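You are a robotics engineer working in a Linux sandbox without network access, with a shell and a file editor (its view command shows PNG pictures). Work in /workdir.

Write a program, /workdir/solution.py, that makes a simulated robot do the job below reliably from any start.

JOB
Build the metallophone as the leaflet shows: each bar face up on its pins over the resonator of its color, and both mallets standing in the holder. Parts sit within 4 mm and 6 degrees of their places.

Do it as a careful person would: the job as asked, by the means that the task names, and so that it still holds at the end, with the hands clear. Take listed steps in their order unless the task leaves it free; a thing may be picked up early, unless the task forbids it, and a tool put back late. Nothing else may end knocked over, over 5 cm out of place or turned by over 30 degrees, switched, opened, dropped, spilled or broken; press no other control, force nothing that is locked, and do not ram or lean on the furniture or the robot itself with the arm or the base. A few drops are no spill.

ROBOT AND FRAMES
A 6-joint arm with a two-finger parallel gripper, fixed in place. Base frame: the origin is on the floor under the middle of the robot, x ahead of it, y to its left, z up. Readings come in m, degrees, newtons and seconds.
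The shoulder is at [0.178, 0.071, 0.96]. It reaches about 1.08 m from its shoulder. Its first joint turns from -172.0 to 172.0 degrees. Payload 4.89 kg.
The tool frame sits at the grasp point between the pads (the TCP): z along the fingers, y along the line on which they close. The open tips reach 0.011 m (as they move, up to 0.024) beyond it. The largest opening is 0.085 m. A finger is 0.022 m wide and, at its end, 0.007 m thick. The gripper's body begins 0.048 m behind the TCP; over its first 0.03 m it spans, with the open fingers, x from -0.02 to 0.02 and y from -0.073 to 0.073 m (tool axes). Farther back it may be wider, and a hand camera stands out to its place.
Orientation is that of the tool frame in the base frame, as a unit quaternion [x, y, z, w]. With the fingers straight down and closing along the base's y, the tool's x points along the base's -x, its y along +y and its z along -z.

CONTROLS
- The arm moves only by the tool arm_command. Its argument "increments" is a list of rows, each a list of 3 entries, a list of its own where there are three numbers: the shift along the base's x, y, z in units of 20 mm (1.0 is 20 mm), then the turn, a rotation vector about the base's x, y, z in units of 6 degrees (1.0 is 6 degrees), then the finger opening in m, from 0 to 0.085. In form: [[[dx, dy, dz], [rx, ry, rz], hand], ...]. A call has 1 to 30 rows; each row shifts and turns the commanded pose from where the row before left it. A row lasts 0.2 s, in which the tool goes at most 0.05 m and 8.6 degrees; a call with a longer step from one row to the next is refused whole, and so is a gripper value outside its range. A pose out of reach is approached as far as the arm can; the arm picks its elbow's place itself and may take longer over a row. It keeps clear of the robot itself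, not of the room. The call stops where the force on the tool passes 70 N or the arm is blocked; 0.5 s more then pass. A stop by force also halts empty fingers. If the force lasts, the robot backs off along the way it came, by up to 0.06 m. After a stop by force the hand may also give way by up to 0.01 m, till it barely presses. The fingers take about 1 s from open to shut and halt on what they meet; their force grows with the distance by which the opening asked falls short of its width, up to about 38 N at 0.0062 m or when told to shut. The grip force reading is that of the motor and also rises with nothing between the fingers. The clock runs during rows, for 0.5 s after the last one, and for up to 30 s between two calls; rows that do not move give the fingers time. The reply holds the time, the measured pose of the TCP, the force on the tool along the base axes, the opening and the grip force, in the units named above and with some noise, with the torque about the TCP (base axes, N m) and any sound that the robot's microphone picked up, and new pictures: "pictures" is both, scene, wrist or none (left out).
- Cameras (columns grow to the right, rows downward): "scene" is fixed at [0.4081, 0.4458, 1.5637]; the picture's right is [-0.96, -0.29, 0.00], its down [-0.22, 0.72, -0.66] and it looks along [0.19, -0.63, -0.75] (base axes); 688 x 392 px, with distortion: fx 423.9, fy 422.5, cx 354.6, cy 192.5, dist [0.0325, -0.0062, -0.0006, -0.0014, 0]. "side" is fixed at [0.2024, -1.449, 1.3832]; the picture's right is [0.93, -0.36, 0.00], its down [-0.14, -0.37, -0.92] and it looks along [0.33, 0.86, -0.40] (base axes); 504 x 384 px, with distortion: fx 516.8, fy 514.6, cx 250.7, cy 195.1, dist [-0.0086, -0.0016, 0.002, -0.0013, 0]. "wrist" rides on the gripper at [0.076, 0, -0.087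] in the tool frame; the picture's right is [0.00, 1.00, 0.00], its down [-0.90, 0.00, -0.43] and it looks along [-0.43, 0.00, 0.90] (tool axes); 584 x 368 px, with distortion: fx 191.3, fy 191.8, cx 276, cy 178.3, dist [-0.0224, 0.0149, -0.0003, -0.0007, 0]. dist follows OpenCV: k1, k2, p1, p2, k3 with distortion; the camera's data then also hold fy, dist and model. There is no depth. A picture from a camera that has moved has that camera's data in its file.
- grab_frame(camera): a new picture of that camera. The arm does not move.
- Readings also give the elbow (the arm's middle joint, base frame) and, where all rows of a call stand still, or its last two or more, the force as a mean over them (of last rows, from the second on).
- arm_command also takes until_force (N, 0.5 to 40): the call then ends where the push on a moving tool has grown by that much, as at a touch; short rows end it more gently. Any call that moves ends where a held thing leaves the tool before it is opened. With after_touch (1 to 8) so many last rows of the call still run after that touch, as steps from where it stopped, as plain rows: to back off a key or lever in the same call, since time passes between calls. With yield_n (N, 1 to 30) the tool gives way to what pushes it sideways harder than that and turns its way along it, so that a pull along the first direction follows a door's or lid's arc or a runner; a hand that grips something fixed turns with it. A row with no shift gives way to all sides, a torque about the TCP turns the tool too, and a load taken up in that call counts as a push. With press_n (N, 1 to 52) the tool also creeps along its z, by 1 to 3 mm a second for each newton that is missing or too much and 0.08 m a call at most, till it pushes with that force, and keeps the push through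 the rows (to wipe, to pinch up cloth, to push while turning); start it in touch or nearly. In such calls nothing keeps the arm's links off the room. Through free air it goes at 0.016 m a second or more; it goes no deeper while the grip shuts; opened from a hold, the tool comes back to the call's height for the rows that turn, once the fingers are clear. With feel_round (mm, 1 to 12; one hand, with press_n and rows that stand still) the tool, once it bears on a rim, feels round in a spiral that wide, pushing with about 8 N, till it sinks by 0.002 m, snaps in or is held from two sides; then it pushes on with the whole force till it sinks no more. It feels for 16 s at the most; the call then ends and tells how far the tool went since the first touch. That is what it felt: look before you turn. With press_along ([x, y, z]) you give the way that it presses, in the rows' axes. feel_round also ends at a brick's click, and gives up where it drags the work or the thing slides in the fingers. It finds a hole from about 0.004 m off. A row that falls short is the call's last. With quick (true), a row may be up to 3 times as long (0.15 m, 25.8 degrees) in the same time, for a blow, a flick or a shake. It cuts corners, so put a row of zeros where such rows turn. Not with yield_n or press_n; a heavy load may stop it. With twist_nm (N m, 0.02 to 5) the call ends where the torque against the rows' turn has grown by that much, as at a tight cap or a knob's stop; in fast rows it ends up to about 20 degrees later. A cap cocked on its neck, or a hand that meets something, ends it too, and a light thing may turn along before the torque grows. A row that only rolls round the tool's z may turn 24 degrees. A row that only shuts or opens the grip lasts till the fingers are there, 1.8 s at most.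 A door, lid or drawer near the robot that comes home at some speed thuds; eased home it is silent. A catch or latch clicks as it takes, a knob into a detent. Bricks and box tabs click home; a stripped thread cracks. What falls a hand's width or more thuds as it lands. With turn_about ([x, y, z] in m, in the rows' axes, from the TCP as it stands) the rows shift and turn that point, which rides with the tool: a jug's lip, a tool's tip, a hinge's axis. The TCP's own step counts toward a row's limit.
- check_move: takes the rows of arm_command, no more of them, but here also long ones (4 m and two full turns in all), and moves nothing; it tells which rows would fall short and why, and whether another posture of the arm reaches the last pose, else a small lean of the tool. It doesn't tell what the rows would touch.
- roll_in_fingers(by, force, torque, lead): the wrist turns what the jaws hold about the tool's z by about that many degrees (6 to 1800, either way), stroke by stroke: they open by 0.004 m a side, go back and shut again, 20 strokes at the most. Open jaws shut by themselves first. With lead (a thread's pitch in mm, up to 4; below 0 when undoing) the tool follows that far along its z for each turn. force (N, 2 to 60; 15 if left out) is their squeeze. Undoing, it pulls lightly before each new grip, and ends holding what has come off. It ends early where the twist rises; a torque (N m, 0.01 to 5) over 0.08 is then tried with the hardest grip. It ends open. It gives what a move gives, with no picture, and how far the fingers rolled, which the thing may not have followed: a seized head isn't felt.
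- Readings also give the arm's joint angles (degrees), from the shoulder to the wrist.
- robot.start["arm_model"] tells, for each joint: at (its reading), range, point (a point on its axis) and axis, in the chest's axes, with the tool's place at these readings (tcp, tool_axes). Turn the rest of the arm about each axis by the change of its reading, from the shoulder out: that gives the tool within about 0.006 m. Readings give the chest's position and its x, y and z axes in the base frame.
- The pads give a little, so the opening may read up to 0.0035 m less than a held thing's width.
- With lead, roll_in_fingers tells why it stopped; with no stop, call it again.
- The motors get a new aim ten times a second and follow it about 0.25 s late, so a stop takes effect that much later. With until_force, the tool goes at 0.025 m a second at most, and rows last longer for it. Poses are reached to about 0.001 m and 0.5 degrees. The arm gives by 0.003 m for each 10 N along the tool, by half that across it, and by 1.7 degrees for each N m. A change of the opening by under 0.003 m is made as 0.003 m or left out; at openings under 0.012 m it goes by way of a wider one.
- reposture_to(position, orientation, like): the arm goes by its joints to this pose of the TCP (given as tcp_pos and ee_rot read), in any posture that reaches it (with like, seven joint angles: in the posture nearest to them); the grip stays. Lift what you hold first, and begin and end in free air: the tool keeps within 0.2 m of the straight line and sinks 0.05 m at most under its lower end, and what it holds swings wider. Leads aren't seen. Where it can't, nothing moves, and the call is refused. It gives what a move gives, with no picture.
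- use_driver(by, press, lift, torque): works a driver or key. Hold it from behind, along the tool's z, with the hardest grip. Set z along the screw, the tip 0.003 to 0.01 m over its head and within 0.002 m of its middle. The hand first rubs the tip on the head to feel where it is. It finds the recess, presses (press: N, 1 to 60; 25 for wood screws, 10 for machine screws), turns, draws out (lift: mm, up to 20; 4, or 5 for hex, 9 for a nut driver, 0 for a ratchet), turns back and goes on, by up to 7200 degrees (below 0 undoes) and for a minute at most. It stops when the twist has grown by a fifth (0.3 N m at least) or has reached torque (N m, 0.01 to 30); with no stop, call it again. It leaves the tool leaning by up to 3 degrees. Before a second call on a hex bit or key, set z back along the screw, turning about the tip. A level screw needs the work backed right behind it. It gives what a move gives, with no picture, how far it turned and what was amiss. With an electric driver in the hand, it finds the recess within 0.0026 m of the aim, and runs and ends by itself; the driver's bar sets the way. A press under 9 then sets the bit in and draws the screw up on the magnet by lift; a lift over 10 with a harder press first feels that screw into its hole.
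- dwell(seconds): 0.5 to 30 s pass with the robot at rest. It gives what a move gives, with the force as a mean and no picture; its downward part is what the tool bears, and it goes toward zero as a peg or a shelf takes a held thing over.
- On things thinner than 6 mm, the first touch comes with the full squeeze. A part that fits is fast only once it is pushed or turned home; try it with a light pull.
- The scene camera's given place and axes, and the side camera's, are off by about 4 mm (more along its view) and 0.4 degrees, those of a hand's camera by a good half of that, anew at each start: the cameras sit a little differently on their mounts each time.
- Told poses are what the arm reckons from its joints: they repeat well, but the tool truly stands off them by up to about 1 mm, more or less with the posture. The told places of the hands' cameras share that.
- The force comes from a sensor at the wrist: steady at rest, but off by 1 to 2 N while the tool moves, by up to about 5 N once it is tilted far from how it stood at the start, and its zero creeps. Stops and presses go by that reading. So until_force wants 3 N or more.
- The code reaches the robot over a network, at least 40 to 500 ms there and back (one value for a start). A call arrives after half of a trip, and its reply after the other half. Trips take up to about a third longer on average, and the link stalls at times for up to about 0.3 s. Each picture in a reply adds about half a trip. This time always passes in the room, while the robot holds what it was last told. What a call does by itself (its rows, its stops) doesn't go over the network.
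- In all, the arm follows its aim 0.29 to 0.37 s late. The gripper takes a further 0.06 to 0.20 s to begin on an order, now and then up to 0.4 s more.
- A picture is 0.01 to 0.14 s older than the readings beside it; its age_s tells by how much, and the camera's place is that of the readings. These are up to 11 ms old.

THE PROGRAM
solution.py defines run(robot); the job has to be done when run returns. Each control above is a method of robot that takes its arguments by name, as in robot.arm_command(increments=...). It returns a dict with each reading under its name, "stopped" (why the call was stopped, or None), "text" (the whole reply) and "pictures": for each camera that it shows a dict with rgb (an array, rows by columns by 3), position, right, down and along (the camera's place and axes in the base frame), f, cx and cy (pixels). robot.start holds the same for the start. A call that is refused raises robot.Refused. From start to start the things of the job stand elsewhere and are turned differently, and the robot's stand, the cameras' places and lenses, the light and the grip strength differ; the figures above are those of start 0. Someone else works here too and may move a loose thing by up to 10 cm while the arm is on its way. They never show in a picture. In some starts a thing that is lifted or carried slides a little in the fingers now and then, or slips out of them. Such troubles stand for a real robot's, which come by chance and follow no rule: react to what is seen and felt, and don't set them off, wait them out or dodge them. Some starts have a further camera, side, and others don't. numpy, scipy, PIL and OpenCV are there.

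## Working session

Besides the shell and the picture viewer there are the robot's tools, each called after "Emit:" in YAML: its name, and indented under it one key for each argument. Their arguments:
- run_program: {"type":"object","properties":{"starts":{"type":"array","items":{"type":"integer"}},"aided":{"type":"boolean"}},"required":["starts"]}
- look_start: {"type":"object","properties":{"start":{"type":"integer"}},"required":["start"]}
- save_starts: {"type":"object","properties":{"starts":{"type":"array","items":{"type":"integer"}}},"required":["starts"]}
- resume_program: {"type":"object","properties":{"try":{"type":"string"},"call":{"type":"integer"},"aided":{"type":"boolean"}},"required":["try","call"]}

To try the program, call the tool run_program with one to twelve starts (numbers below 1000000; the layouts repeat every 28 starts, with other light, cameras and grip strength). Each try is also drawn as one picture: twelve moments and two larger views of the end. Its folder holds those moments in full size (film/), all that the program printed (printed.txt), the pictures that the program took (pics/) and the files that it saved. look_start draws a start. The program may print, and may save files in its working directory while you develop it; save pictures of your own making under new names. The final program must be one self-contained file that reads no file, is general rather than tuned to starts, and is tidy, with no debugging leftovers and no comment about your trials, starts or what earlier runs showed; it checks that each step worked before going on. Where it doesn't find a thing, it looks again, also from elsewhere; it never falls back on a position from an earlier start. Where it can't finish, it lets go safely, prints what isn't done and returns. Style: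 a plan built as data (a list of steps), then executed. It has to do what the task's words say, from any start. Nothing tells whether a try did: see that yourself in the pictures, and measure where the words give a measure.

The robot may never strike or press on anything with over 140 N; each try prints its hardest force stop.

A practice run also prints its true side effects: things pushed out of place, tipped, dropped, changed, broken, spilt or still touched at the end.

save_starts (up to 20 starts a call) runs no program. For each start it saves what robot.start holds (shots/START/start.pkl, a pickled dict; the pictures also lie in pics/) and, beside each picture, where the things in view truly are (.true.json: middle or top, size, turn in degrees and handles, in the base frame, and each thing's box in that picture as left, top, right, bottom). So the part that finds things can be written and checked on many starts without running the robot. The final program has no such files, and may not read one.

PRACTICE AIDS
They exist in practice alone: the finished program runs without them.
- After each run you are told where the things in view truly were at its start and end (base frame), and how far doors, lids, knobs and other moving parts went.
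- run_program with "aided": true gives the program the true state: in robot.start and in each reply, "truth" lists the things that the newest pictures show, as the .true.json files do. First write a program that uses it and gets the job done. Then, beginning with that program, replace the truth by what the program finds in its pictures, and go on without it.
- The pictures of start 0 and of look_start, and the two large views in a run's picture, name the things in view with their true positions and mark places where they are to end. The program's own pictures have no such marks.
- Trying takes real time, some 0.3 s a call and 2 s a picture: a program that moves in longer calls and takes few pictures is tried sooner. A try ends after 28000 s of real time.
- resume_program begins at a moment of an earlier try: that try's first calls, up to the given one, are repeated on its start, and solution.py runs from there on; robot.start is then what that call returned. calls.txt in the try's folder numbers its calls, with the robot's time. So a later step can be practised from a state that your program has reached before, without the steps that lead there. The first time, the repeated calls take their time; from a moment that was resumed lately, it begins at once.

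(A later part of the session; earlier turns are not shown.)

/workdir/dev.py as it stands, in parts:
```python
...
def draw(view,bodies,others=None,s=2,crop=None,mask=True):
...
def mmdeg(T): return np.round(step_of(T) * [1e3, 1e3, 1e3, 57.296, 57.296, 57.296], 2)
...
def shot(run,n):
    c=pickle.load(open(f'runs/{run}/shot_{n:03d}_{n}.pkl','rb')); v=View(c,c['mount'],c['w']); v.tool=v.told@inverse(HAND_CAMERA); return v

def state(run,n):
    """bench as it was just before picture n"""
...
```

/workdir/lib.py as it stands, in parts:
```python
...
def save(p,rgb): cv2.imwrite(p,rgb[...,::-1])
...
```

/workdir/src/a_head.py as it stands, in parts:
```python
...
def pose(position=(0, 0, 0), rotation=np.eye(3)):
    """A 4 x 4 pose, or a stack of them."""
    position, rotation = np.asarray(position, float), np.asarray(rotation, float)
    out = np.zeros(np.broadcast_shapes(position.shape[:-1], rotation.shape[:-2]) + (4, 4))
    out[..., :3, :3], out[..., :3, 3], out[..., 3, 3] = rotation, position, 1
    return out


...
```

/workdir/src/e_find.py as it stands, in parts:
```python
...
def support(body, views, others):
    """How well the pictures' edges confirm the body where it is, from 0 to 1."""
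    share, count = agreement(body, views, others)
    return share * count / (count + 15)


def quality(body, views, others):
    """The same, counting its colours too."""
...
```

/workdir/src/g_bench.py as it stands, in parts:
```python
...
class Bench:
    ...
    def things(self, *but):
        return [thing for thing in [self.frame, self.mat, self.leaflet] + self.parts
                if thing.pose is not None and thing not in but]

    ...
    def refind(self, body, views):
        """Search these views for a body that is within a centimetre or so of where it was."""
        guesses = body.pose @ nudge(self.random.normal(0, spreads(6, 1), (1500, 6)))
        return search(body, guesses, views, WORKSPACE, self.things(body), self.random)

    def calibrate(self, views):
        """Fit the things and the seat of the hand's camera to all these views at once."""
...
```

```bash
cd /workdir; cat src/i_job.py; cat debug.py dev.py build.sh show.sh ed.py
```

```text
# ---------------------------------------------------------------- the job

# Looks of the hand's camera: the point looked at (mm), the tool's yaw and tilt, and the distance (mm).
# Overviews are given in the base frame, the others from the instrument's frame or from a part.
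OVERVIEWS = [((720, y, 750), 0, 0, 450) for y in (-150, 100, -400)]
SURVEY = [((-150, -350, 0), 0, 0, 250), ((10, -350, 0), 0, 20, 250), ((-170, -20, 0), 0, 25, 250),
          ((-150, 310, 0), 0, 0, 250), ((20, 310, 0), 0, 15, 250), ((0, 300, 0), 90, 20, 230),
          ((0, 60, 75), 90, 30, 200), ((110, -20, 0), 150, 0, 270), ((40, -340, 0), 150, 0, 250),
          ((-150, 0, 0), -90, 15, 230), ((0, -60, 75), -90, 25, 200)]
AROUND = [((0, 0, 0), -60, 10, 250), ((0, 0, 0), 0, 25, 250), ((0, 0, 0), 70, 10, 250), ((0, 0, 0), 140, 0, 250)]
INSPECTION = [((0, 80, 90), 0, 20, 200), ((0, -80, 90), 0, 20, 230), ((0, -200, 90), 60, 45, 260)]
ATTEMPTS = 7

# Places to try around an aim where a part catches, first along the line of sight, in which the camera measures worst.
PATTERN = np.array([0 * X, X, -X, Y, -Y, 2 * X, -2 * X, X + Y, -X - Y, X - Y, Y - X])

# How far a held part may be off in the tool's axes: if it was taken from a flat top, and if it leaned or has slid.
FIRM, LOOSE = spreads((0.6, 0.3, 0.08), (0.15, 0.1, 0.1)), spreads((1.5, 0.5, 1.0), (0.5, 2, 0.3))


class Builder:
    """The steps of the job.

    part is the one in work. While it is held, hold is the grip on it, in_hand its pose in the tool's frame
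    and doubt how far that may be off.
    """

    def __init__(self, robot, parts):
        self.arm, self.bench = Arm(robot), Bench(parts)
        self.room_views = [View(picture) for name, picture in robot.start['pictures'].items() if name != 'wrist']
        self.part = self.hold = self.in_hand = self.doubt = None

    def travel(self, target):
        held = None if self.hold is None else self.part
        if held:
            held.pose = self.arm.aim @ self.in_hand
        self.arm.go(*route(self.bench, self.arm.aim, target, self.arm.width, held))

    def looks(self, origin, places):
        views, self.arm.opening = [], OPEN
        for point, yaw, tilt, distance in places:
            tool = viewpoint(self.bench, origin + np.multiply(point, MM), yaw, tilt, distance * MM)
            if tool is not None:
                self.travel(tool)
                views.append(self.arm.look())
        return views

    # ---- finding

    def survey(self):
        """Find the frame, what stands around it and the parts, and learn how the hand's camera sits."""
        bench, views = self.bench, [self.arm.look()]
        for thing in bench.things():
            thing.pose = None
        for point, yaw, tilt, distance in OVERVIEWS:
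            self.arm.go(viewpoint(bench, np.multiply(point, MM), yaw + bench.random.uniform(-10, 10), tilt, distance * MM))
            views.append(self.arm.look())
            if all(thing.pose is not None or bench.find(thing, views + self.room_views, 0.35)
                   for thing in (bench.frame, bench.leaflet, bench.mat)):
                break
        else:
            raise Trouble('the frame, its mat and the leaflet were not all found')
        views += self.looks(bench.frame.pose[:3, 3], SURVEY)
        if bench.refind(bench.frame, views) < LIKELY:
            raise Trouble('the frame is not where it was first seen')
        bench.calibrate(views)
        bench.refind(bench.leaflet, views)
        bench.find_missing(views)
        bench.calibrate(views)
        if bench.missing:
            self.scan([])

    def scan(self, views):
        """Look all over the table, from new places each time, for the parts that are missing or have been moved."""
        bench = self.bench
        views += self.looks(bench.frame.pose[:3, 3] + bench.random.uniform(-0.03, 0.03, 3) * (X + Y), SURVEY)
        bench.follow_frame(views)
        bench.forget_moved(views, bench.frame.middle, np.inf)
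        for raised in (0, 20, FRAME_TOP, FRAME_TOP + 20):
            bench.find_missing(views, raised=raised * MM)

    def relocate(self):
        """Find the part in work: first around the place where the hand last was, then all over the table."""
        bench, place = self.bench, np.r_[self.arm.pose[:2, 3], self.bench.level]
        views = self.looks(place, AROUND)
        bench.follow_frame(views)
        bench.sits(self.part, views)
        bench.forget_moved(views, place, 0.25)
        bench.find_missing(views, bench.region(place, (0.17, 0.17)))
        if bench.missing:
            self.scan(views)
        if self.part.pose is None:
            raise Trouble('it was not found')

    # ---- handling

    def take(self, wary):
        """Look at the part from close by, grip it and check the grip; gives the planned carry."""
        arm, bench, part = self.arm, self.bench, self.part
        for _ in range(3):
            carry, spare = choose_take(bench, part)
            if carry.grip is None:
                raise Trouble('no grip on it is in reach and clear of the other things')
            dbg('carry', part.name, round(carry.cost, 2), carry.take, carry.leave, carry.rest is not None, carry.drop, mmdeg(carry.grip.tools[0]))  #dbg
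            planned = part.pose @ carry.grip.tools[carry.take]
            arm.opening = carry.grip.width + 2 * spare
            self.travel(backed(planned, STAND_OFF))
            view = arm.look()
            if not bench.measure(part, view):
                raise Trouble('it is not where it was')
            if wary and bench.forget_moved([view], part.middle, 0.13):
                raise Trouble('something near it has been moved')
            tool = part.pose @ carry.grip.tools[carry.take]
            if np.all(np.abs(step_of(inverse(planned) @ tool)) < spreads(3, 3)):
                break
        arm.feel((backed(tool, 0.04), 5 * MM), (backed(tool, 6 * MM), 5 * MM), (tool, 2 * MM))
        if np.linalg.norm(arm.pose[:3, 3] - tool[:3, 3]) > 3 * MM:
            part.misses.append(tool)
            raise Trouble('the fingers met something on their way to it')
        arm.fingers(0)
        off = step_of(inverse(arm.pose) @ tool) * [1, 0, 1, 0, 1, 0]
        self.hold, self.in_hand = carry.grip, nudge(off) @ inverse(carry.grip.tools[carry.take])
        self.doubt = FIRM if lies_flat(part) else LOOSE
        if not self.holds():
            part.misses.append(tool)
            raise Trouble('the fingers did not get hold of it')
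        return carry

    def holds(self):
        return self.hold is not None and max(self.hold.width - 4.5 * MM, 0.8 * MM) < self.arm.width < self.hold.width + 3.5 * MM

    def check_grip(self):
        if not self.holds():
            raise Trouble('it has slipped from the fingers')

    def watch(self):
        """Measure where the frame stands and how the part sits in the fingers; gives whether it has slid."""
        arm, bench, part, before = self.arm, self.bench, self.part, self.in_hand
        view = arm.look()
        self.check_grip()
        guesses = view.tool @ nudge(bench.random.normal(0, spreads((6, 0.3, 6), (0.5, 8, 0.5)), (3000, 6))) @ before
        guesses = best_apart(part.shape, guesses[np.argsort(-rate(part.shape, guesses, [view], [], 1.5 * MM))[:60]], 2 * MM, 4)
        trials = []
        for part.pose, doubt in [(view.tool @ before, self.doubt)] + [(guess, LOOSE) for guess in [view.tool @ before, *guesses]]:
            fit({part: doubt}, [view], bench.things(), (4, 2.5, 2), pivots={part: inverse(before)})
            trials.append((support(part, [view], bench.things()) * (1 if trials else 1.12), part.pose, doubt))
        score, part.pose, self.doubt = max(trials, key=lambda trial: trial[0])
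        if not bench.register(view):
            raise Trouble('the frame is not where it was')
        self.in_hand = inverse(view.tool) @ part.pose
        slide = step_of(self.in_hand @ inverse(before))
        dbg('watch', np.round([t[0] for t in trials], 2), mmdeg(nudge(slide)), 'keys', ((apply(part.pose, part.keys) - apply(bench.seat_of(part), part.keys)) * 1e3).round(1).tolist())  #dbg
        if score < UNLIKELY:
            raise Trouble('it cannot be made out in the fingers')
        return np.any(np.abs(slide) > spreads(3, 3))

    def bring(self, goal, carry):
        """Carry the held part to a goal pose, in the way round that the carry has chosen."""
        self.in_hand = self.in_hand @ carry.grip.tools[carry.take] @ inverse(carry.grip.tools[carry.leave])
        self.travel(goal @ inverse(self.in_hand))
        self.check_grip()

    def replan(self, final=True):
        """The best carry for the part as it now sits in the fingers."""
        turns = self.hold.tools @ inverse(self.hold.tools[0])
        hold = Grip(turns @ inverse(self.in_hand), self.hold.width, 0, final and self.hold.final)
        self.part.pose = self.arm.pose @ self.in_hand
        return choose_carry(self.bench, self.part, [(hold, np.r_[0, np.full(len(turns) - 1, np.inf)])])

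    def gap(self):
        """How far the held part's keys are from their places."""
        keys = self.part.keys
        return np.mean(apply(self.arm.pose @ self.in_hand, keys) - apply(self.bench.seat_of(self.part), keys), 0)

    def feel_in(self, drop, places):
        """Feel the held part down to drop above its seat, trying these places in turn; gives whether it went in."""
        arm, part = self.arm, self.part
        aim = pose(arm.pose[:3, 3] - self.gap(), arm.aim[:3, :3])
        sideways = axes_from(Z, np.cross(aim[:3, 1], Z))
        for place in places @ sideways.T * part.capture:
            middle, start = shifted(aim, place), part.entry + 3.5 * MM
            for offset in PATTERN[:5] @ sideways.T * 0.8 * MM:
                line = shifted(middle, offset)
                arm.feel((shifted(arm.aim, (start - self.gap()[2]) * Z), 3 * MM), (shifted(line, start * Z), 1.5 * MM),
                         (shifted(line, max(start - 10 * MM, drop) * Z), 1.5 * MM), (shifted(line, drop * Z), 4 * MM), force=10)
                height, pushed = self.gap()[2], (arm.pose[:3, 3] - line[:3, 3]) * (X + Y)
                dbg('insert', round(height * 1e3, 1), round(part.entry * 1e3), round(drop * 1e3, 1), (place[:2] * 1e3).round(1), (pushed[:2] * 1e3).round(1), (self.gap()[:2] * 1e3).round(1), arm.reply['ft_force'], (arm.aim[:3, 0]).round(1))  #dbg
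                self.check_grip()
                if height < drop + 3 * MM:
                    return True
                if height > part.entry - 2.2 * MM:
                    break
                if np.linalg.norm(pushed) > 0.8 * MM:  # it has begun to enter, and is being pushed toward the middle
                    middle = shifted(middle, pushed)
                start = height + 2 * MM
        arm.go(shifted(arm.aim, (part.entry + 12 * MM - self.gap()[2]) * Z))
        return False

    def insert(self, drop):
        """Lower the held part into its seat; gives False if it has slid in the fingers instead."""
        for count in (3, 5, len(PATTERN)):
            self.arm.feel((shifted(self.bench.seat_of(self.part), (self.part.entry + 5 * MM) * Z) @ inverse(self.in_hand), 5 * MM))
            if self.watch():
                return False
            if self.feel_in(drop, PATTERN[:count]):
                return True
        raise Trouble('it does not go into its place')

    def release(self):
        self.arm.fingers(self.arm.opening or self.arm.width + 8 * MM)
        self.hold = None
        self.arm.go(backed(self.arm.aim, STAND_OFF))

    def set_down(self, carry):
        """Lay the held part on the mat."""
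        arm = self.arm
        self.bring(shifted(carry.rest, 0.09 * Z), carry)
        rest = carry.rest @ inverse(self.in_hand)
        arm.feel((shifted(rest, (carry.drop + 5 * MM) * Z), 5 * MM), (shifted(rest, carry.drop * Z), 1.5 * MM), force=4)
        self.check_grip()
        self.part.pose = shifted(arm.pose @ self.in_hand, -carry.drop * Z)
        self.release()

    def deliver(self, carry):
        """Put the held part into its seat and look whether it sits there, or put it down where it can be taken better."""
        bench, part = self.bench, self.part
        for _ in range(5):
            if carry.grip is None:
                break
            if carry.rest is not None:
                return self.set_down(carry)
            self.bring(shifted(bench.seat_of(part), (part.entry + 0.025) * Z), carry)
            if not self.watch() and self.insert(carry.drop):
                self.release()
                view, part.pose = self.arm.look(), bench.seat_of(part)
                if not (bench.register(view) and bench.sits(part, [view])):
                    raise Trouble('it does not sit in its place')
                return None
            carry = self.replan()
        raise Trouble('it keeps sliding in the fingers')

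    def let_go(self):
        """After trouble: put down what is held, draw the open hand back, and forget where the part in work is."""
        arm, part = self.arm, self.part
        arm.aim = arm.pose
        carry = self.replan(final=False) if self.holds() else None
        if carry and carry.grip:
            self.set_down(carry)
        elif part:
            if carry or self.hold and arm.width > 3 * MM:  # lower it until it meets something
                arm.feel((shifted(arm.aim, (self.bench.level - arm.aim[2, 3]) * Z), 4 * MM))
            self.release()
        if part:
            part.pose, part.seated = None, False

    # ---- steps

    def install(self, part):
        """Bring one part to its place, by way of the mat where it has to be taken anew."""
        self.part = part
        for _ in range(4):
            wary = part.pose is not None
            if not wary:
                self.relocate()
            if not part.seated:
                self.deliver(self.take(wary))
            if part.seated:
                self.part = None
                return
        raise Trouble('it cannot be laid so that a grip suits its place')

    def inspect(self):
        """Look over the bars and the mallets, and put back what has left its place."""
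        bench, parts = self.bench, [part for part in self.bench.parts if isinstance(part, (Bar, Mallet))]
        for _ in range(2):
            for part in parts:
                if not part.seated:
                    self.install(part)
            views = self.looks(bench.frame.pose[:3, 3], INSPECTION)
            bench.register(views[0])
            if all([bench.sits(part, views) for part in parts]):
                return
        raise Trouble('not all parts are seen in their places')

    def carry_out(self, step):
        """Run a step, letting go and trying again where it goes wrong; gives the last trouble if it never works."""
        problem = None
        for attempt in range(ATTEMPTS + 1):
            try:
                if problem:
                    self.let_go()
                if attempt < ATTEMPTS:
                    return step()
            except (Trouble, self.arm.robot.Refused) as trouble:
                dbg('TROUBLE', trouble)  #dbg
                problem = trouble
        return problem


def run(robot):
    parts = [*map(Tube, range(8)), Rail(1), Rail(-1), *map(Bar, range(8)), Mallet(1), Mallet(-1)]
    builder = Builder(robot, parts)
    plan = [('find the parts', builder.survey)]
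    plan += [(f'fit the {part.name}', partial(builder.install, part)) for part in parts]
    plan += [('inspect the instrument', builder.inspect)]
    for number, (name, step) in enumerate(plan):
        dbg('STEP', name)  #dbg
        problem = builder.carry_out(step)
        if problem:
            print(f'Could not {name}: {problem}. Not done: {", ".join(name for name, _ in plan[number:])}.')
            return
    print('The metallophone is built.')


import pickle, time
np.set_printoptions(precision=4, suppress=True, linewidth=200)
_N = [0, 0]; _B = []
def log(*a):
    with open('log.txt', 'a') as f: print(*a, file=f)
def mmdeg(T): return np.round(step_of(T) * [1e3, 1e3, 1e3, 57.296, 57.296, 57.296], 2)
def dbg(what, *a):
    if what == 'picture':
        arm, view, picture = a
        c = dict(picture); c['w'] = min(arm.width, OPEN); c['mount'] = arm.mount.copy(); c['truth'] = arm.reply.get('truth')
        view.n = _N[0]
        import gc
        if not _B: _B.extend(o for o in gc.get_objects() if type(o).__name__ == 'Builder' and hasattr(o, 'bench'))
        if _B: b = _B[0]; c['state'] = dict(poses={t.name: t.pose for t in b.bench.things()}, seated=[p.name for p in b.bench.parts if p.seated], level=b.bench.level, in_hand=b.in_hand if b.hold else None, part=b.part and b.part.name)
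        pickle.dump(c, open(f'shot_{_N[0]:03d}_{_N[0]}.pkl', 'wb')); _N[0] += 1
    elif what == 'sent':
        arm, rows, o = a; r = arm.reply; _N[1] += 1
        log(f"   c{_N[1]} t={r['time_s']:.1f} n={len(rows)} p={np.round(arm.pose[:3,3]*1e3,1)} f={r['ft_force']} w={r['gripper_width']*1e3:.1f} g={r['grasp_force']}", o or '', r['stopped'] or '', r.get('sound') or '', f'pic{_N[0]}' if 'pictures' in o else '')
    else:
        log(what, *a)
import glob,pickle,numpy as np,cv2,re
from lib import *
def dbg(*a): pass
for f in sorted(glob.glob('src/*.py')):
    exec(compile(open(f).read(),f,'exec'))
np.set_printoptions(precision=4,suppress=True,linewidth=160)
def shots(run): return {re.sub(r'.*shot_\d+_|\.pkl','',f):pickle.load(open(f,'rb')) for f in sorted(glob.glob(f'runs/{run}/shot_*.pkl'))}
def draw(view,bodies,others=None,s=2,crop=None,mask=True):
    im=view.rgb.copy()
    if mask: im[view.free==0]=im[view.free==0]*.6+[0,0,90]
    im=big(im.clip(0,255).astype(np.uint8),s)
    for b in bodies:
        if b.pose is None: continue
        e=visible_edges(view,b,others if others is not None else bodies)
        for u,v in view.project(apply(b.pose,e.places)):
            cv2.circle(im,(int(((u+.5)*s-.5)*8),int(((v+.5)*s-.5)*8)),int(4*s*.9),(0,255,255),-1,cv2.LINE_AA,3)
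    if crop: x0,y0,x1,y1=[int(c*s) for c in crop]; im=im[y0:y1,x0:x1]
    return im
def mmdeg(T): return np.round(step_of(T) * [1e3, 1e3, 1e3, 57.296, 57.296, 57.296], 2)
def nominal(F,n):
    parts=[*map(Tube,range(8)),Rail(1),Rail(-1),*map(Bar,range(8)),Mallet(1),Mallet(-1)]
    b=Bench(parts); b.frame.pose=pose(F); b.level=F[2]
    for p in parts[:n]: p.pose=b.seat_of(p); p.seated=True
    return b
def shot(run,n):
    c=pickle.load(open(f'runs/{run}/shot_{n:03d}_{n}.pkl','rb')); v=View(c,c['mount'],c['w']); v.tool=v.told@inverse(HAND_CAMERA); return v

def state(run,n):
    """bench as it was just before picture n"""
    c=pickle.load(open(f'runs/{run}/shot_{n:03d}_{n}.pkl','rb')); s=c['state']
    b=Bench([*map(Tube,range(8)),Rail(1),Rail(-1),*map(Bar,range(8)),Mallet(1),Mallet(-1)]); b.level=s['level']
    for t in [b.frame,b.mat,b.leaflet]+b.parts: t.pose=s['poses'].get(t.name)
    for p in b.parts: p.seated=p.name in s['seated']
    v=shot(run,n); b.part=next((p for p in b.parts if p.name==s['part']),None); b.in_hand=s['in_hand']
    if b.in_hand is not None: b.part.pose=v.tool@b.in_hand
    return b,v
#!/bin/bash
# build.sh [final] : concatenates src/*.py into solution.py; dev builds keep '#dbg' lines and append debug.py (+ $TAIL)
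cd /workdir
if [ "$1" = final ]; then cat src/*.py | grep -v '#dbg$' > solution.py
else cat src/*.py debug.py $TAIL > solution.py; fi
python -m py_compile solution.py && wc -l solution.py
#!/bin/bash
# show.sh run [pattern] : compact log
grep -E "${2:-^(STEP|carry|measure|watch|insert|verify|TROUBLE|check|inspect|calib)}" /workdir/runs/$1/log.txt | cut -c1-${W:-170}
def sub(f,a,b,n=1):
    f='/workdir/'+f
    s=open(f).read(); assert a in s,(f,a); open(f,'w').write(s.replace(a,b,n))
def between(f,a,b,new):
    f='/workdir/'+f
    s=open(f).read(); i=s.index(a); j=s.index(b,i) if b else len(s); open(f,'w').write(s[:i]+new+s[j:])
```

```bash
cd /workdir; ls runs | tail -12; ls runs/014_start3 | head -20; for s in 3 10 13; do echo "== $s"; sed -n '/STEP fit the far mallet/,$p' runs/014_start$s/log.txt | grep -vE '^   (off|c[0-9])|^find' | cut -c1-200 | head -24; done
```

```text
013_start0
013_start25
013_start3
013_start9
014_start0
014_start10
014_start13
014_start19
014_start22
014_start25
014_start3
014_start9
calls.txt
film
film.png
log.txt
pics
printed.txt
shot_000_0.pkl
shot_001_1.pkl
shot_002_2.pkl
shot_003_3.pkl
shot_004_4.pkl
shot_005_5.pkl
shot_006_6.pkl
shot_007_7.pkl
shot_008_8.pkl
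shot_009_9.pkl
shot_010_10.pkl
shot_011_11.pkl
shot_012_12.pkl
shot_013_13.pkl
== 3
STEP fit the far mallet
carry far mallet 6.43 2 1 False 0.005 [-20.48   0.    95.49   0.   105.     0.  ]
measure far mallet [0.82 0.86] [-0.05 -0.76 -0.69 -0.25 -0.   -0.  ]
register [-0.14 -0.52  0.49 -0.    0.1  -0.07] True
watch [0.41 0.39 0.38 0.33 0.31 0.25] [-0.61 -0.18 -0.   -0.01 -0.01  0.04] keys [[-1.0, 0.7, 71.4]]
register [-0.19  0.18  0.89  0.04  0.17  0.03] True
watch [0.42 0.39 0.35 0.35 0.35 0.34] [ 0.34 -0.   -0.   -0.02  0.01  0.04] keys [[-1.5, -0.3, 50.0]]
insert 5.7 46 5.0 [0. 0.] [0.  0.1] [0.  0.1] [2.8, -1.0, 0.5] [-0.3 -0.1 -1. ]
register [-0.44  0.28  0.3  -0.05  0.26  0.07] True
verify far mallet 0.38 0.3 [-0.13  0.25  0.05  0.15 -0.19  0.  ] False
TROUBLE it does not sit in its place
follow_frame 0.69 2197
verify far mallet 0.31 0.6 [ 0.29  0.36 -0.44 -0.03  0.34 -0.  ] False
follow_frame 0.67 9080
TROUBLE no grip on it is in reach and clear of the other things
follow_frame 0.66 5754
verify far mallet 0.32 0.2 [-0.16  0.05  0.   -0.59 -0.32 -0.  ] False
follow_frame 0.48 12567
TROUBLE it was not found
follow_frame 0.3 5581
verify far mallet 0.19 1.1 [-0.6  -0.79 -0.44  0.71  0.98 -0.  ] False
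follow_frame 0.32 11975
TROUBLE it was not found
follow_frame 0.3 5497
== 10
STEP fit the far mallet
carry far mallet 6.44 2 1 False 0.005 [-20.48   0.    95.49   0.   105.     0.  ]
measure far mallet [0.82 0.86] [ 0.11 -0.87  0.04 -0.17 -0.   -0.  ]
register [ 0.38  0.25 -0.53 -0.18  0.07 -0.29] True
watch [0.49 0.44 0.43 0.4  0.47 0.45] [-0.46  0.15 -0.   -0.02 -0.01  0.02] keys [[-0.4, -0.6, 70.5]]
register [-0.39  0.   -0.31 -0.11  0.22 -0.03] True
watch [0.49 0.44 0.46 0.44 0.38 0.42] [ 0.15  0.   -0.    0.    0.   -0.  ] keys [[-0.2, -0.7, 50.2]]
insert 5.5 46 5.0 [0. 0.] [-0.9 -0.7] [-0.9 -0.7] [5.5, 4.4, 5.7] [-0.3 -0.1 -1. ]
register [-0.21 -0.41 -0.62 -0.15  0.09  0.05] True
verify far mallet 0.53 0.3 [ 0.02 -0.26 -0.22  0.34  0.24 -0.  ] False
TROUBLE it does not sit in its place
follow_frame 0.65 2207
verify far mallet 0.35 0.6 [ 0.39 -0.41 -0.23 -0.02  0.85 -0.  ] False
follow_frame 0.56 9014
carry far mallet 2.99 0 22 False 0.0015 [-16.81   0.   124.1    0.   130.     0.  ]
measure far mallet [0.41 0.43] [-0.04  0.34  3.55  0.15  0.    0.  ]
TROUBLE it is not where it was
follow_frame 0.51 362
verify far mallet 0.3 0.2 [ 0.15 -0.18  0.01  1.79  0.67 -0.01] False
follow_frame 0.55 6924
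TROUBLE no grip on it is in reach and clear of the other things
follow_frame 0.59 5528
verify far mallet 0.29 0.3 [ 0.24 -0.08  0.    0.13  0.5   0.  ] False
follow_frame 0.56 10630
== 13
STEP fit the far mallet
carry far mallet 8.02 2 0 True 0.005 [-18.46   0.    70.     0.    90.     0.  ]
measure far mallet [0.82 0.86] [ 0.08  0.18 -0.59 -0.1  -0.   -0.  ]
carry far mallet 3.85 0 22 False 0.0015 [-19.81   0.   126.62   0.   130.     0.  ]
measure far mallet [0.87 0.88] [-3.68  0.06  2.04  0.27  2.14  0.23]
register [-0.44 -0.1   0.35 -0.08  0.11  0.01] True
watch [0.41 0.39 0.38 0.36 0.39 0.37] [ 0.    0.16 -0.    0.   -0.   -0.01] keys [[0.5, 0.2, 72.5]]
register [-0.05 -0.17  0.5  -0.05  0.12 -0.07] True
watch [0.47 0.42 0.41 0.44 0.42 0.41] [-0.23  0.01 -0.   -0.   -0.01  0.  ] keys [[0.7, 0.2, 51.2]]
insert 2.1 46 1.5 [0. 0.] [-0.4 -0. ] [-0.4 -0. ] [0.8, -0.6, -1.4] [-0.6  0.3 -0.8]
register [ 0.01  0.13  0.47 -0.01  0.16 -0.16] True
verify far mallet 0.51 0.5 [ 0.08  0.46 -0.27 -0.6  -0.63 -0.  ] False
TROUBLE it does not sit in its place
follow_frame 0.72 3144
verify far mallet 0.35 0.6 [0.4  0.42 0.05 0.02 0.02 0.  ] False
follow_frame 0.73 8132
TROUBLE it was not found
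follow_frame 0.72 5513
verify far mallet 0.33 0.6 [ 0.32  0.5  -0.   -0.69 -0.77 -0.  ] False
follow_frame 0.73 10452
TROUBLE it was not found
follow_frame 0.72 5508
verify far mallet 0.31 0.6 [ 0.39  0.45 -0.   -0.58 -0.63 -0.  ] False
follow_frame 0.73 10539
```

```bash
cd /workdir; grep -vE '^   (off)' runs/014_start19/log.txt | cut -c1-200 | head -50; ls runs/014_start19 | head -30
```

```text
STEP find the parts
   c1 t=1.0 n=1 p=[ 381.9  333.5 1120.7] f=[-0.1, 0.2, 0.0] w=85.2 g=0.1 {'pictures': 'wrist'}   pic1
   c2 t=5.3 n=18 p=[ 732.9 -149.4 1110. ] f=[-0.1, 0.1, 0.0] w=85.2 g=0.0    
   c3 t=6.2 n=1 p=[ 732.9 -149.2 1109.8] f=[-0.1, 0.5, -0.3] w=85.2 g=0.0 {'pictures': 'wrist'}   pic2
find frame 0.69 [  0.1 -18.5  43.5] 0.0
find leaflet 0.76 [251.8 -15.4 112.6] 60.0
find mat 0.79 [-59.6 -17.5  -4.4] 0.0
   c4 t=13.6 n=11 p=[ 743.7 -450.7  907.2] f=[0.1, -0.5, 0.3] w=85.2 g=0.2    
   c5 t=14.5 n=1 p=[ 743.6 -450.4  907.4] f=[0.0, -0.4, 0.3] w=85.2 g=0.1 {'pictures': 'wrist'}   pic3
   c6 t=15.8 n=3 p=[ 846.3 -450.   912.2] f=[-0.2, -0.6, 0.2] w=85.2 g=0.1    
   c7 t=16.9 n=1 p=[ 846.4 -449.8  912.3] f=[-0.5, -1.0, 0.4] w=85.2 g=0.1 {'pictures': 'wrist'}   pic4
   c8 t=19.8 n=11 p=[ 651.1 -121.   909.7] f=[-0.5, -0.8, 0.6] w=85.2 g=0.0    
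   c9 t=20.7 n=1 p=[ 651.7 -120.3  909.5] f=[-0.7, -0.9, 0.7] w=85.2 g=0.0 {'pictures': 'wrist'}   pic5
   c10 t=23.4 n=10 p=[743.  210.2 907.7] f=[0.0, -0.8, -0.2] w=85.2 g=0.0    
   c11 t=24.3 n=1 p=[743.2 210.  907.8] f=[-0.1, -0.5, 0.0] w=85.2 g=0.1 {'pictures': 'wrist'}   pic6
   c12 t=25.8 n=4 p=[870.8 208.8 912.9] f=[-0.4, -0.5, 0.3] w=85.2 g=0.1    
   c13 t=26.7 n=1 p=[870.5 208.7 912.9] f=[-0.5, -0.1, 0.8] w=85.2 g=0.0 {'pictures': 'wrist'}   pic7
   c14 t=30.1 n=13 p=[852.7 192.3 895. ] f=[-1.0, 0.5, 0.3] w=85.2 g=0.0    
   c15 t=30.9 n=1 p=[852.6 192.2 894.9] f=[-1.1, 0.3, 0.5] w=85.2 g=0.2 {'pictures': 'wrist'}   pic8
   c16 t=33.3 n=8 p=[852.5 -55.8 941.7] f=[-1.1, 0.0, 0.6] w=85.2 g=0.1    
   c17 t=34.1 n=1 p=[852.5 -55.7 941.8] f=[-1.0, 0.5, 0.6] w=85.2 g=0.0 {'pictures': 'wrist'}   pic9
   c18 t=36.9 n=10 p=[901.4 -97.2 920. ] f=[-0.4, -0.1, 0.2] w=85.2 g=0.1    
   c19 t=37.8 n=1 p=[901.3 -97.4 920. ] f=[-0.3, -0.4, 0.4] w=85.2 g=0.1 {'pictures': 'wrist'}   pic10
   c20 t=44.6 n=30 p=[ 721.5 -106.1  895.9] f=[0.5, -0.5, 0.1] w=85.2 g=0.1    
   c21 t=45.9 n=3 p=[ 702.8 -106.3  894.2] f=[0.6, -0.9, 0.5] w=85.2 g=0.0    
   c22 t=46.8 n=1 p=[ 703.  -106.3  894.1] f=[0.5, -1.0, 0.3] w=85.2 g=0.0 {'pictures': 'wrist'}   pic11
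   c23 t=48.5 n=5 p=[ 852.7 -157.5  942.1] f=[0.5, -1.1, -0.1] w=85.2 g=0.0    
   c24 t=49.4 n=1 p=[ 852.6 -157.6  942.4] f=[0.3, -0.9, 0.3] w=85.2 g=0.0 {'pictures': 'wrist'}   pic12
TROUBLE the frame is not where it was first seen
   c25 t=55.1 n=1 p=[ 852.8 -157.5  942.6] f=[0.3, -0.9, 0.3] w=85.2 g=0.0 {'pictures': 'wrist'}   pic13
   c26 t=58.6 n=14 p=[ 733.9 -148.9 1109.3] f=[1.0, -0.6, -0.2] w=85.2 g=0.0    
   c27 t=59.5 n=1 p=[ 734.  -148.8 1109.2] f=[0.8, -0.5, 0.0] w=85.2 g=0.1 {'pictures': 'wrist'}   pic14
find frame 0.58 [  0.  -18.5  43.5] 0.0
find leaflet 0.64 [254.8 -15.2 105.3] 60.0
find mat 0.78 [-58.5 -17.2 -10.1] 0.1
   c28 t=66.5 n=11 p=[ 740.4 -450.6  914.1] f=[0.3, -0.4, 0.4] w=85.2 g=0.1    
   c29 t=67.4 n=1 p=[ 740.5 -450.3  914.1] f=[0.3, -0.1, 0.4] w=85.2 g=0.0 {'pictures': 'wrist'}   pic15
   c30 t=68.7 n=3 p=[ 842.3 -449.9  919.7] f=[-0.2, -0.3, 1.0] w=85.2 g=0.1    
   c31 t=69.6 n=1 p=[ 842.2 -449.8  919.6] f=[-0.6, -0.5, 0.7] w=85.2 g=0.1 {'pictures': 'wrist'}   pic16
   c32 t=72.5 n=11 p=[ 649.  -120.6  916.2] f=[-0.3, -0.6, 0.8] w=85.2 g=0.1    
   c33 t=73.4 n=1 p=[ 649.4 -120.9  916.2] f=[-0.3, -0.9, 0.8] w=85.2 g=0.0 {'pictures': 'wrist'}   pic17
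   c34 t=77.0 n=10 p=[741.5 208.8 915.5] f=[-0.1, -0.2, 0.1] w=85.2 g=0.1    
   c35 t=78.8 n=1 p=[741.2 210.1 915.4] f=[-0.2, -0.3, 0.3] w=85.2 g=0.1 {'pictures': 'wrist'}   pic18
   c36 t=80.3 n=4 p=[867.2 210.  919.6] f=[-0.5, -1.0, 0.6] w=85.2 g=0.0    
   c37 t=81.2 n=1 p=[867.1 209.9 919.7] f=[-0.3, -0.7, 0.8] w=85.2 g=0.0 {'pictures': 'wrist'}   pic19
   c38 t=84.5 n=13 p=[849.3 191.6 901.2] f=[-0.2, 0.4, 0.1] w=85.2 g=0.0    
   c39 t=85.4 n=1 p=[849.2 191.5 901.2] f=[-0.1, 0.5, 0.5] w=85.2 g=0.1 {'pictures': 'wrist'}   pic20
   c40 t=87.7 n=8 p=[849.1 -56.3 949.6] f=[-1.2, 0.9, 0.7] w=85.2 g=0.1    
   c41 t=88.6 n=1 p=[849.3 -55.8 949.6] f=[-0.9, 0.9, 0.4] w=85.2 g=0.1 {'pictures': 'wrist'}   pic21
   c42 t=91.3 n=10 p=[899.4 -97.6 925.9] f=[-0.4, -0.6, 0.1] w=85.2 g=0.1    
calls.txt
film
film.png
log.txt
pics
printed.txt
shot_000_0.pkl
shot_001_1.pkl
shot_002_2.pkl
shot_003_3.pkl
shot_004_4.pkl
shot_005_5.pkl
shot_006_6.pkl
shot_007_7.pkl
shot_008_8.pkl
shot_009_9.pkl
shot_010_10.pkl
shot_011_11.pkl
shot_012_12.pkl
shot_013_13.pkl
shot_014_14.pkl
shot_015_15.pkl
shot_016_16.pkl
shot_017_17.pkl
shot_018_18.pkl
shot_019_19.pkl
shot_020_20.pkl
shot_021_21.pkl
shot_022_22.pkl
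shot_023_23.pkl
```

```bash
cd /workdir; export OMP_NUM_THREADS=1; cat > v/s19.py <<'E'
from dev import *
run='014_start19'
b,v=state(run,2)
views=[shot(run,n) for n in range(0,13)]
m=views[0].mount
for v in views: v.mount=m
print(b.frame.pose[:3,3], mmdeg(m))
p0=b.frame.pose.copy()
print('support before',[round(support(b.frame,[v],b.things()),2) for v in views])
print(b.refind(b.frame,views), b.frame.pose[:3,3])
print('support',[round(support(b.frame,[v],b.things()),2) for v in views], support(b.frame,views,b.things()),quality(b.frame,views,b.things()))
b.calibrate(views)
print(mmdeg(m),b.frame.pose[:3,3])
print('support',[round(support(b.frame,[v],b.things()),2) for v in views], support(b.frame,views,b.things()),quality(b.frame,views,b.things()))
save('v/a.png',np.vstack([np.hstack([draw(views[k],[b.frame,b.mat,b.leaflet],s=1) for k in r]) for r in ((1,4),(8,9),(11,12))]))
E
python v/s19.py 2>&1 | tail -20 || true; cat lib.py | head -40
```

```text
Traceback (most recent call last):
  File "/workdir/v/s19.py", line 7, in <module>
    print(b.frame.pose[:3,3], mmdeg(m))
          ~~~~~~~~~~~~^^^^^^
TypeError: 'NoneType' object is not subscriptable
import json,pickle,numpy as np,cv2
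def load(s): return pickle.load(open(f'shots/{s}/start.pkl','rb'))
def truth(s):
    d={}
    import os
    for c in ['scene','wrist','side']:
        p=f'shots/{s}/pics/000_{c}.true.json'
        if not os.path.exists(p): continue
        for t in json.load(open(p))['things']:
            d[(t['name'],tuple(t['centre']))]=t
    return [t for k,t in sorted(d.items())]
def origin(s):
    T=truth(s)
    nom={'a tone bar':(0.774,0.06),'b tone bar':(0.662,0.06),'d tone bar':(0.55,0.06),'e tone bar':(0.83,0.06),'f tone bar':(0.606,0.06),'low c tone bar':(0.718,0.06)}
    return np.median([np.array(t['centre'][:2])-nom[t['name']] for t in T if t['name'] in nom],axis=0)
def project(c,P):
    P=np.asarray(P,float); d=P-np.asarray(c['position'])
    z=d@np.asarray(c['along']); x=d@np.asarray(c['right'])/z; y=d@np.asarray(c['down'])/z
    k1,k2,p1,p2,k3=c.get('dist',[0]*5); r2=x*x+y*y; g=1+k1*r2+k2*r2*r2+k3*r2**3
    xd=x*g+2*p1*x*y+p2*(r2+2*x*x); yd=y*g+p1*(r2+2*y*y)+2*p2*x*y
    return np.stack([c['f']*xd+c['cx'],c.get('fy',c['f'])*yd+c['cy']],-1)
def ortho(c,x0,x1,y0,y1,z,res):
    # up = +x, left = +y
    xs=np.arange(x1,x0,-res); ys=np.arange(y1,y0,-res)
    X,Y=np.meshgrid(xs,ys,indexing='ij')
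    uv=project(c,np.stack([X,Y,np.full_like(X,z)],-1)).astype(np.float32)
    return cv2.remap(c['rgb'],uv[...,0],uv[...,1],cv2.INTER_CUBIC)
def save(p,rgb): cv2.imwrite(p,rgb[...,::-1])
import glob
def S(n,run='004_start0'): return pickle.load(open(glob.glob(f'runs/{run}/shot_*_{n}.pkl')[0],'rb'))
def big(im,s): return cv2.resize(im,None,fx=s,fy=s,interpolation=cv2.INTER_CUBIC)
def grid(ims,n):
    h=max(i.shape[0] for i in ims);w=max(i.shape[1] for i in ims)
    ims=[np.pad(i,((0,h-i.shape[0]),(0,w-i.shape[1]),(0,0))) for i in ims]
    while len(ims)%n: ims.append(np.zeros_like(ims[0]))
    return np.vstack([np.hstack(ims[i:i+n]) for i in range(0,len(ims),n)])
def ray(c,uv):
    K=np.array([[c['f'],0,c['cx']],[0,c.get('fy',c['f']),c['cy']],[0,0,1]])
    n=cv2.undistortPointsIter(np.array([[uv]],float),K,np.array(c['dist'],float),None,None,(3,50,1e-9))[0,0]
    d=n[0]*np.array(c['right'])+n[1]*np.array(c['down'])+np.array(c['along']); return d/np.linalg.norm(d)
```

```bash
cd /workdir; export OMP_NUM_THREADS=1 PYTHONPATH=/workdir; sed -i 's/state(run,2)/state(run,4)/' v/s19.py; python v/s19.py 2>&1 | tail -20
```

```text
Traceback (most recent call last):
  File "/workdir/v/s19.py", line 1, in <module>
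    from dev import *
  File "/workdir/dev.py", line 1, in <module>
    import glob,pickle,numpy as np,cv2,re
ModuleNotFoundError: No module named 'cv2'
```

```bash
cd /workdir; echo "PP=$PYTHONPATH"; export OMP_NUM_THREADS=1; python v/s19.py 2>&1 | tail -20
```

```text
[ 0.8526 -0.1008  0.7466] [0. 0. 0. 0. 0. 0.]
support before [np.float64(0.2), np.float64(0.2), np.float64(0.62), np.float64(0.66), np.float64(0.49), np.float64(0.37), np.float64(0.36), np.float64(0.14), np.float64(0.0), np.float64(0.25), np.float64(0.19), np.float64(0.14), np.float64(0.12)]
0.4640158671031064 [ 0.8527 -0.1019  0.748 ]
support [np.float64(0.23), np.float64(0.23), np.float64(0.71), np.float64(0.6), np.float64(0.63), np.float64(0.59), np.float64(0.58), np.float64(0.61), np.float64(0.0), np.float64(0.22), np.float64(0.2), np.float64(0.12), np.float64(0.19)] 0.4218326064573694 0.4218326064573694
[ 1.28 -1.49 -3.25 -0.11  0.01  0.01] [ 0.8498 -0.1002  0.75  ]
support [np.float64(0.17), np.float64(0.17), np.float64(0.69), np.float64(0.67), np.float64(0.64), np.float64(0.61), np.float64(0.6), np.float64(0.76), np.float64(0.0), np.float64(0.73), np.float64(0.81), np.float64(0.83), np.float64(0.7)] 0.7709381133639255 0.7709381133639255
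```

```bash
cd /workdir; sed -n '/STEP fit the G bar/,$p' runs/014_start0/log.txt | grep -vE '^   (off)' | grep -vE "n=1 .*pictures" | cut -c1-190 | head -120; cat runs/014_start0/printed.txt | tail -30 | cut -c1-250
```

```text
STEP fit the G bar
carry G bar 1.24 0 0 False 0.0015 [  0.     0.    16.03   0.   180.     0.  ]
   c234 t=587.2 n=16 p=[ 550.8 -599.8  829.4] f=[-0.1, 0.5, 0.9] w=40.0 g=0.0    
measure G bar [0.86 0.89] [-0.39  0.05  0.54  0.    0.    0.05]
   c236 t=591.5 n=12 p=[ 550.9 -598.7  779.3] f=[0.3, 0.6, 1.2] w=40.0 g=0.1 {'until_force': 5.0}   
   c237 t=593.3 n=2 p=[ 550.9 -598.7  779.3] f=[0.2, 0.9, 1.4] w=26.0 g=37.7    
   c238 t=595.3 n=17 p=[ 583.9 -544.2  878. ] f=[-0.2, 0.6, 0.0] w=0.0 g=28.8  stopped in row 7: the held thing left the tool; the commanded pose is now the measured one  
TROUBLE the arm stopped on its way (stopped in row 7: the held thing left the tool; the commanded pose is now the measured one)
   c239 t=596.9 n=2 p=[ 583.8 -544.2  877.9] f=[-0.4, 0.8, 0.4] w=7.9 g=0.0    
   c240 t=598.0 n=2 p=[ 583.8 -544.5  927.4] f=[-0.3, 0.7, 0.9] w=7.9 g=0.1    
   c241 t=599.4 n=3 p=[ 589.5 -554.9  914.9] f=[-0.4, 0.5, 0.6] w=85.2 g=0.4    
   c243 t=603.0 n=9 p=[ 553.  -543.6  912.1] f=[0.5, 1.0, 0.5] w=84.8 g=0.2    
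   c245 t=606.9 n=10 p=[ 587.3 -533.5  914.2] f=[0.3, 0.7, 0.3] w=84.8 g=0.1    
   c247 t=614.7 n=30 p=[ 561.1 -521.2  911.2] f=[0.2, 0.6, 1.0] w=84.8 g=0.0    
   c248 t=617.3 n=9 p=[ 552.4 -518.   909.2] f=[0.3, 0.3, 0.8] w=84.8 g=0.1    
follow_frame 0.65 1313
verify G bar 0.31 1.9 [ 0.29 -0.48 -1.57 -3.64  0.11  0.34] False
find G bar 0.95 [-180.4 -347.3   10.5] 0.0
carry G bar 8.18 0 0 True 0.0085 [  0.    -5.44  16.32   0.   178.46  23.49]
   c250 t=630.0 n=21 p=[ 552.8 -596.6  828.3] f=[-0.2, 0.7, 1.2] w=40.4 g=0.1    
measure G bar [0.85 0.75] [-0.02  0.44 -0.53  8.54 -0.53 -0.11]
carry G bar 9.89 0 0 True 0.0085 [ 20.    -5.83  17.77   0.   178.46  23.49]
   c252 t=635.2 n=8 p=[ 543.3 -616.8  826.1] f=[-0.1, 0.3, 1.3] w=34.3 g=0.0    
measure G bar [0.64 0.77] [-0.26  0.31  0.58 -8.54  0.53  0.16]
carry G bar 8.18 0 0 True 0.0085 [  0.    -5.44  16.32   0.   178.46  23.49]
   c254 t=642.1 n=8 p=[ 552.4 -597.   828.9] f=[-0.4, 1.0, 1.1] w=40.4 g=0.2    
measure G bar [0.85 0.75] [ 0.19 -0.17 -0.82  8.57 -0.6  -0.16]
   c256 t=646.7 n=13 p=[ 562.1 -597.2  780. ] f=[-0.8, 0.1, 1.3] w=40.8 g=0.0 {'until_force': 5.0} stopped in row 13: the force on the tool changed by as much as was asked; the commanded pos
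   c257 t=648.5 n=2 p=[ 560.9 -597.3  786.7] f=[-3.2, 2.0, 13.9] w=13.2 g=37.8    
TROUBLE the fingers did not get hold of it
   c258 t=649.6 n=10 p=[ 561.9 -597.6  790.2] f=[-0.3, 1.7, 7.7] w=11.5 g=37.2 {'until_force': 5.0} stopped in row 3: the force on the tool changed by as much as was asked; the commanded pos
   c259 t=652.1 n=2 p=[ 562.6 -597.7  791.8] f=[0.4, 1.1, 0.7] w=19.9 g=0.0    
   c260 t=653.3 n=2 p=[ 541.6 -596.9  831.2] f=[0.5, 0.6, 0.3] w=19.9 g=0.0    
   c261 t=655.7 n=8 p=[ 548.1 -606.8  914.3] f=[-1.5, 0.2, 0.1] w=85.2 g=0.0    
   c263 t=659.3 n=9 p=[ 511.7 -597.6  911.5] f=[0.0, 0.5, 1.2] w=85.2 g=0.0    
   c265 t=663.1 n=10 p=[ 546.2 -584.7  914.1] f=[-0.2, 0.9, 0.3] w=85.2 g=0.0    
   c267 t=671.0 n=30 p=[ 519.5 -573.4  911.7] f=[0.3, 0.9, 0.6] w=85.2 g=0.1    
   c268 t=673.5 n=9 p=[ 511.  -570.6  910.8] f=[0.1, 0.7, 0.5] w=85.2 g=0.0    
follow_frame 0.58 659
verify G bar 0.18 2.4 [-0.06 -0.39 -1.9  -2.14  0.57  0.17] False
find G bar 0.91 [-175.  -347.5   10.8] 0.0
carry G bar 8.84 1 0 True 0.0085 [  0.     5.83  17.77   0.   178.46 -23.49]
   c270 t=687.6 n=30 p=[ 544.  -591.4  882.5] f=[0.2, 0.8, 0.9] w=40.4 g=0.0    
   c271 t=691.3 n=15 p=[ 557.1 -599.   830.2] f=[-0.2, 1.0, 0.5] w=40.4 g=0.0    
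measure G bar [0.83 0.74] [ 0.1  -0.19 -0.5   8.94  0.46  0.11]
carry G bar 9.46 1 0 True 0.0085 [  0.     5.83  17.77   0.   178.46 -23.49]
   c273 t=696.6 n=8 p=[ 546.6 -600.   826.7] f=[0.0, 0.4, 0.9] w=34.3 g=0.1    
measure G bar [0.58 0.77] [-0.15 -0.07  0.38 -8.95 -0.46 -0.14]
carry G bar 8.88 1 0 True 0.0085 [  0.     5.83  17.77   0.   178.46 -23.49]
   c275 t=704.0 n=8 p=[ 556.8 -597.9  830.1] f=[-0.1, 0.6, 1.1] w=40.4 g=0.0    
measure G bar [0.83 0.74] [ 0.05  0.24 -0.6   8.82  0.49  0.19]
   c277 t=708.4 n=13 p=[ 567.5 -598.4  780.4] f=[0.1, 1.1, 1.0] w=40.4 g=0.0 {'until_force': 5.0}   
   c278 t=710.2 n=2 p=[ 566.3 -599.1  786.8] f=[-2.5, 2.5, 12.0] w=12.7 g=37.9    
TROUBLE the fingers did not get hold of it
   c279 t=711.3 n=10 p=[ 567.3 -599.3  790. ] f=[0.1, 1.1, 6.5] w=11.2 g=37.3 {'until_force': 5.0} stopped in row 3: the force on the tool changed by as much as was asked; the commanded pose
   c280 t=713.7 n=2 p=[ 568.4 -599.3  792.3] f=[0.8, 0.5, 0.4] w=19.6 g=0.0    
   c281 t=714.9 n=2 p=[ 546.4 -598.4  831.3] f=[0.4, 1.4, 0.3] w=19.6 g=0.1    
   c282 t=720.5 n=24 p=[ 552.8 -608.7  914.4] f=[0.0, 1.1, 0.1] w=85.2 g=0.1    
   c284 t=724.1 n=9 p=[ 515.7 -598.3  912.4] f=[0.3, 1.0, 0.5] w=85.2 g=0.2    
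   c286 t=727.9 n=10 p=[ 550.4 -586.7  913.8] f=[0.2, 0.8, 0.6] w=85.2 g=0.1    
   c288 t=735.7 n=30 p=[ 523.3 -574.1  910.8] f=[0.9, 0.4, 0.9] w=85.2 g=0.1    
   c289 t=738.4 n=9 p=[ 516.  -571.4  909.9] f=[0.5, 0.5, -0.1] w=85.2 g=0.0    
follow_frame 0.59 681
verify G bar 0.2 3.0 [ 0.04 -0.44 -2.02 -2.62  1.07  0.1 ] False
find G bar 0.91 [-168.8 -348.3   10.4] 0.0
carry G bar 9.6 0 0 True 0.0085 [  0.    -5.83  17.77   0.   178.46  23.49]
   c291 t=748.8 n=21 p=[ 564.4 -598.7  829.9] f=[0.2, 0.8, 0.8] w=40.4 g=0.0    
measure G bar [0.85 0.76] [ 0.17  0.09 -0.53  8.17 -0.54 -0.08]
carry G bar 10.44 0 0 True 0.0085 [ 20.    -5.83  17.77   0.   178.46  23.49]
   c293 t=753.8 n=8 p=[ 555.2 -617.9  826.1] f=[0.2, 1.2, 1.3] w=34.3 g=0.0    
measure G bar [0.66 0.53] [-0.01  0.88 -1.25  8.16 -2.36 -0.2 ]
carry G bar 3.88 0 0 False 0.0015 [   5.     0.    20.3   -0.  -168.    -0. ]
   c295 t=757.3 n=8 p=[ 563.5 -610.3  828.7] f=[0.3, 1.1, 0.9] w=40.4 g=0.0    
measure G bar [0.83 0.64] [-0.19 -0.71  1.22 -6.84  2.12  0.13]
   c297 t=761.8 n=13 p=[ 579.6 -602.7  783.9] f=[1.0, 0.7, 4.4] w=40.4 g=0.6 {'until_force': 5.0}   
   c298 t=763.8 n=2 p=[ 577.8 -604.   788.7] f=[-2.9, 2.0, 12.1] w=0.0 g=28.0    
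TROUBLE the fingers did not get hold of it
   c299 t=766.0 n=2 p=[ 577.7 -604.   789.2] f=[0.3, 1.6, 0.7] w=7.9 g=0.1    
   c300 t=767.2 n=2 p=[ 570.4 -612.3  831.1] f=[0.7, 1.4, 0.5] w=7.9 g=0.0    
TROUBLE the arm stopped on its way (it fell short)
   c301 t=768.4 n=2 p=[ 570.5 -612.1  831.1] f=[0.6, 1.2, 0.0] w=7.9 g=0.0    
   c302 t=769.5 n=2 p=[ 562.  -622.2  880.3] f=[0.4, 1.0, 0.4] w=7.9 g=0.1    
   c303 t=771.3 n=5 p=[ 568.4 -632.2  914.4] f=[-0.2, 0.4, 0.3] w=85.2 g=0.0    
   c305 t=775.0 n=9 p=[ 531.  -622.4  911.3] f=[0.5, 0.8, 1.2] w=85.2 g=0.1    
   c307 t=778.8 n=10 p=[ 565.4 -610.4  914.4] f=[0.2, 1.4, 0.2] w=85.2 g=0.0    
   c309 t=786.6 n=30 p=[ 539.5 -598.8  911.2] f=[0.0, 0.6, 0.6] w=85.2 g=0.0    
   c310 t=789.2 n=9 p=[ 530.8 -595.5  910.3] f=[0.3, 0.3, 0.6] w=85.2 g=0.1    
follow_frame 0.58 692
verify G bar 0.17 2.9 [-0.15 -0.19 -1.37 -0.9   1.85 -0.25] False
check high C bar 0.23
find G bar 0.8 [-155.8 -348.7   10.2] 0.0
find high C bar 0.85 [-129.1 -348.3   10.2] 0.0
carry G bar 9.25 1 0 True 0.0085 [  0.     5.83  17.77   0.   178.46 -23.49]
   c312 t=803.0 n=30 p=[ 563.8 -598.3  883.1] f=[-0.1, 0.4, 1.1] w=40.0 g=0.2    
   c313 t=806.8 n=15 p=[ 576.9 -599.6  829.9] f=[0.3, 0.8, 1.2] w=40.0 g=0.0    
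measure G bar [0.79 0.65] [ 0.47 -0.38  0.93  8.23 -0.61  0.01]
carry G bar 9.69 0 0 True 0.0085 [  0.    -5.83  17.77   0.   178.46  23.49]
   c315 t=817.7 n=30 p=[ 566.4 -599.4  849.8] f=[0.1, 1.1, 1.1] w=40.0 g=0.0    
   c316 t=818.6 n=1 p=[ 566.5 -600.1  827.6] f=[0.4, 1.0, 1.1] w=40.0 g=0.1    
measure G bar [0.71 0.58] [-0.21  0.97 -1.9   9.83 -1.5  -0.37]
carry G bar 3.62 0 0 False 0.0015 [ -5.    0.   20.3   0.  168.    0. ]
   c318 t=822.4 n=8 p=[ 574.4 -581.5  828.7] f=[-0.3, 0.3, 1.1] w=40.0 g=0.0    
measure G bar [0.68 0.63] [ 0.44 -0.51  0.61 -5.71  1.01  0.19]
   c320 t=826.9 n=13 p=[ 590.2 -594.6  783.4] f=[-0.9, 0.4, 1.6] w=40.0 g=0.3 {'until_force': 5.0}   
   c321 t=828.9 n=2 p=[ 588.4 -595.2  788.5] f=[-5.2, 1.1, 12.1] w=0.0 g=27.8    
TROUBLE the fingers did not get hold of it
   c322 t=830.9 n=2 p=[ 588.2 -595.2  789. ] f=[-0.3, 0.2, 0.4] w=7.9 g=0.1    
   c323 t=832.0 n=2 p=[ 579.2 -583.3  830.2] f=[0.2, -0.2, 0.0] w=7.9 g=0.1    
TROUBLE the arm stopped on its way (it fell short)
   c324 t=833.2 n=2 p=[ 579.2 -583.4  830.1] f=[-0.1, 0.0, 0.1] w=7.9 g=0.1    
   c325 t=834.4 n=2 p=[ 568.8 -572.7  878.4] f=[-0.9, -0.2, 0.8] w=7.9 g=0.1    
Could not fit the G bar: the arm stopped on its way (it fell short). Not done: fit the G bar, fit the A bar, fit the B bar, fit the high C bar, fit the far mallet, fit the near mallet, inspect the instrument.
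```

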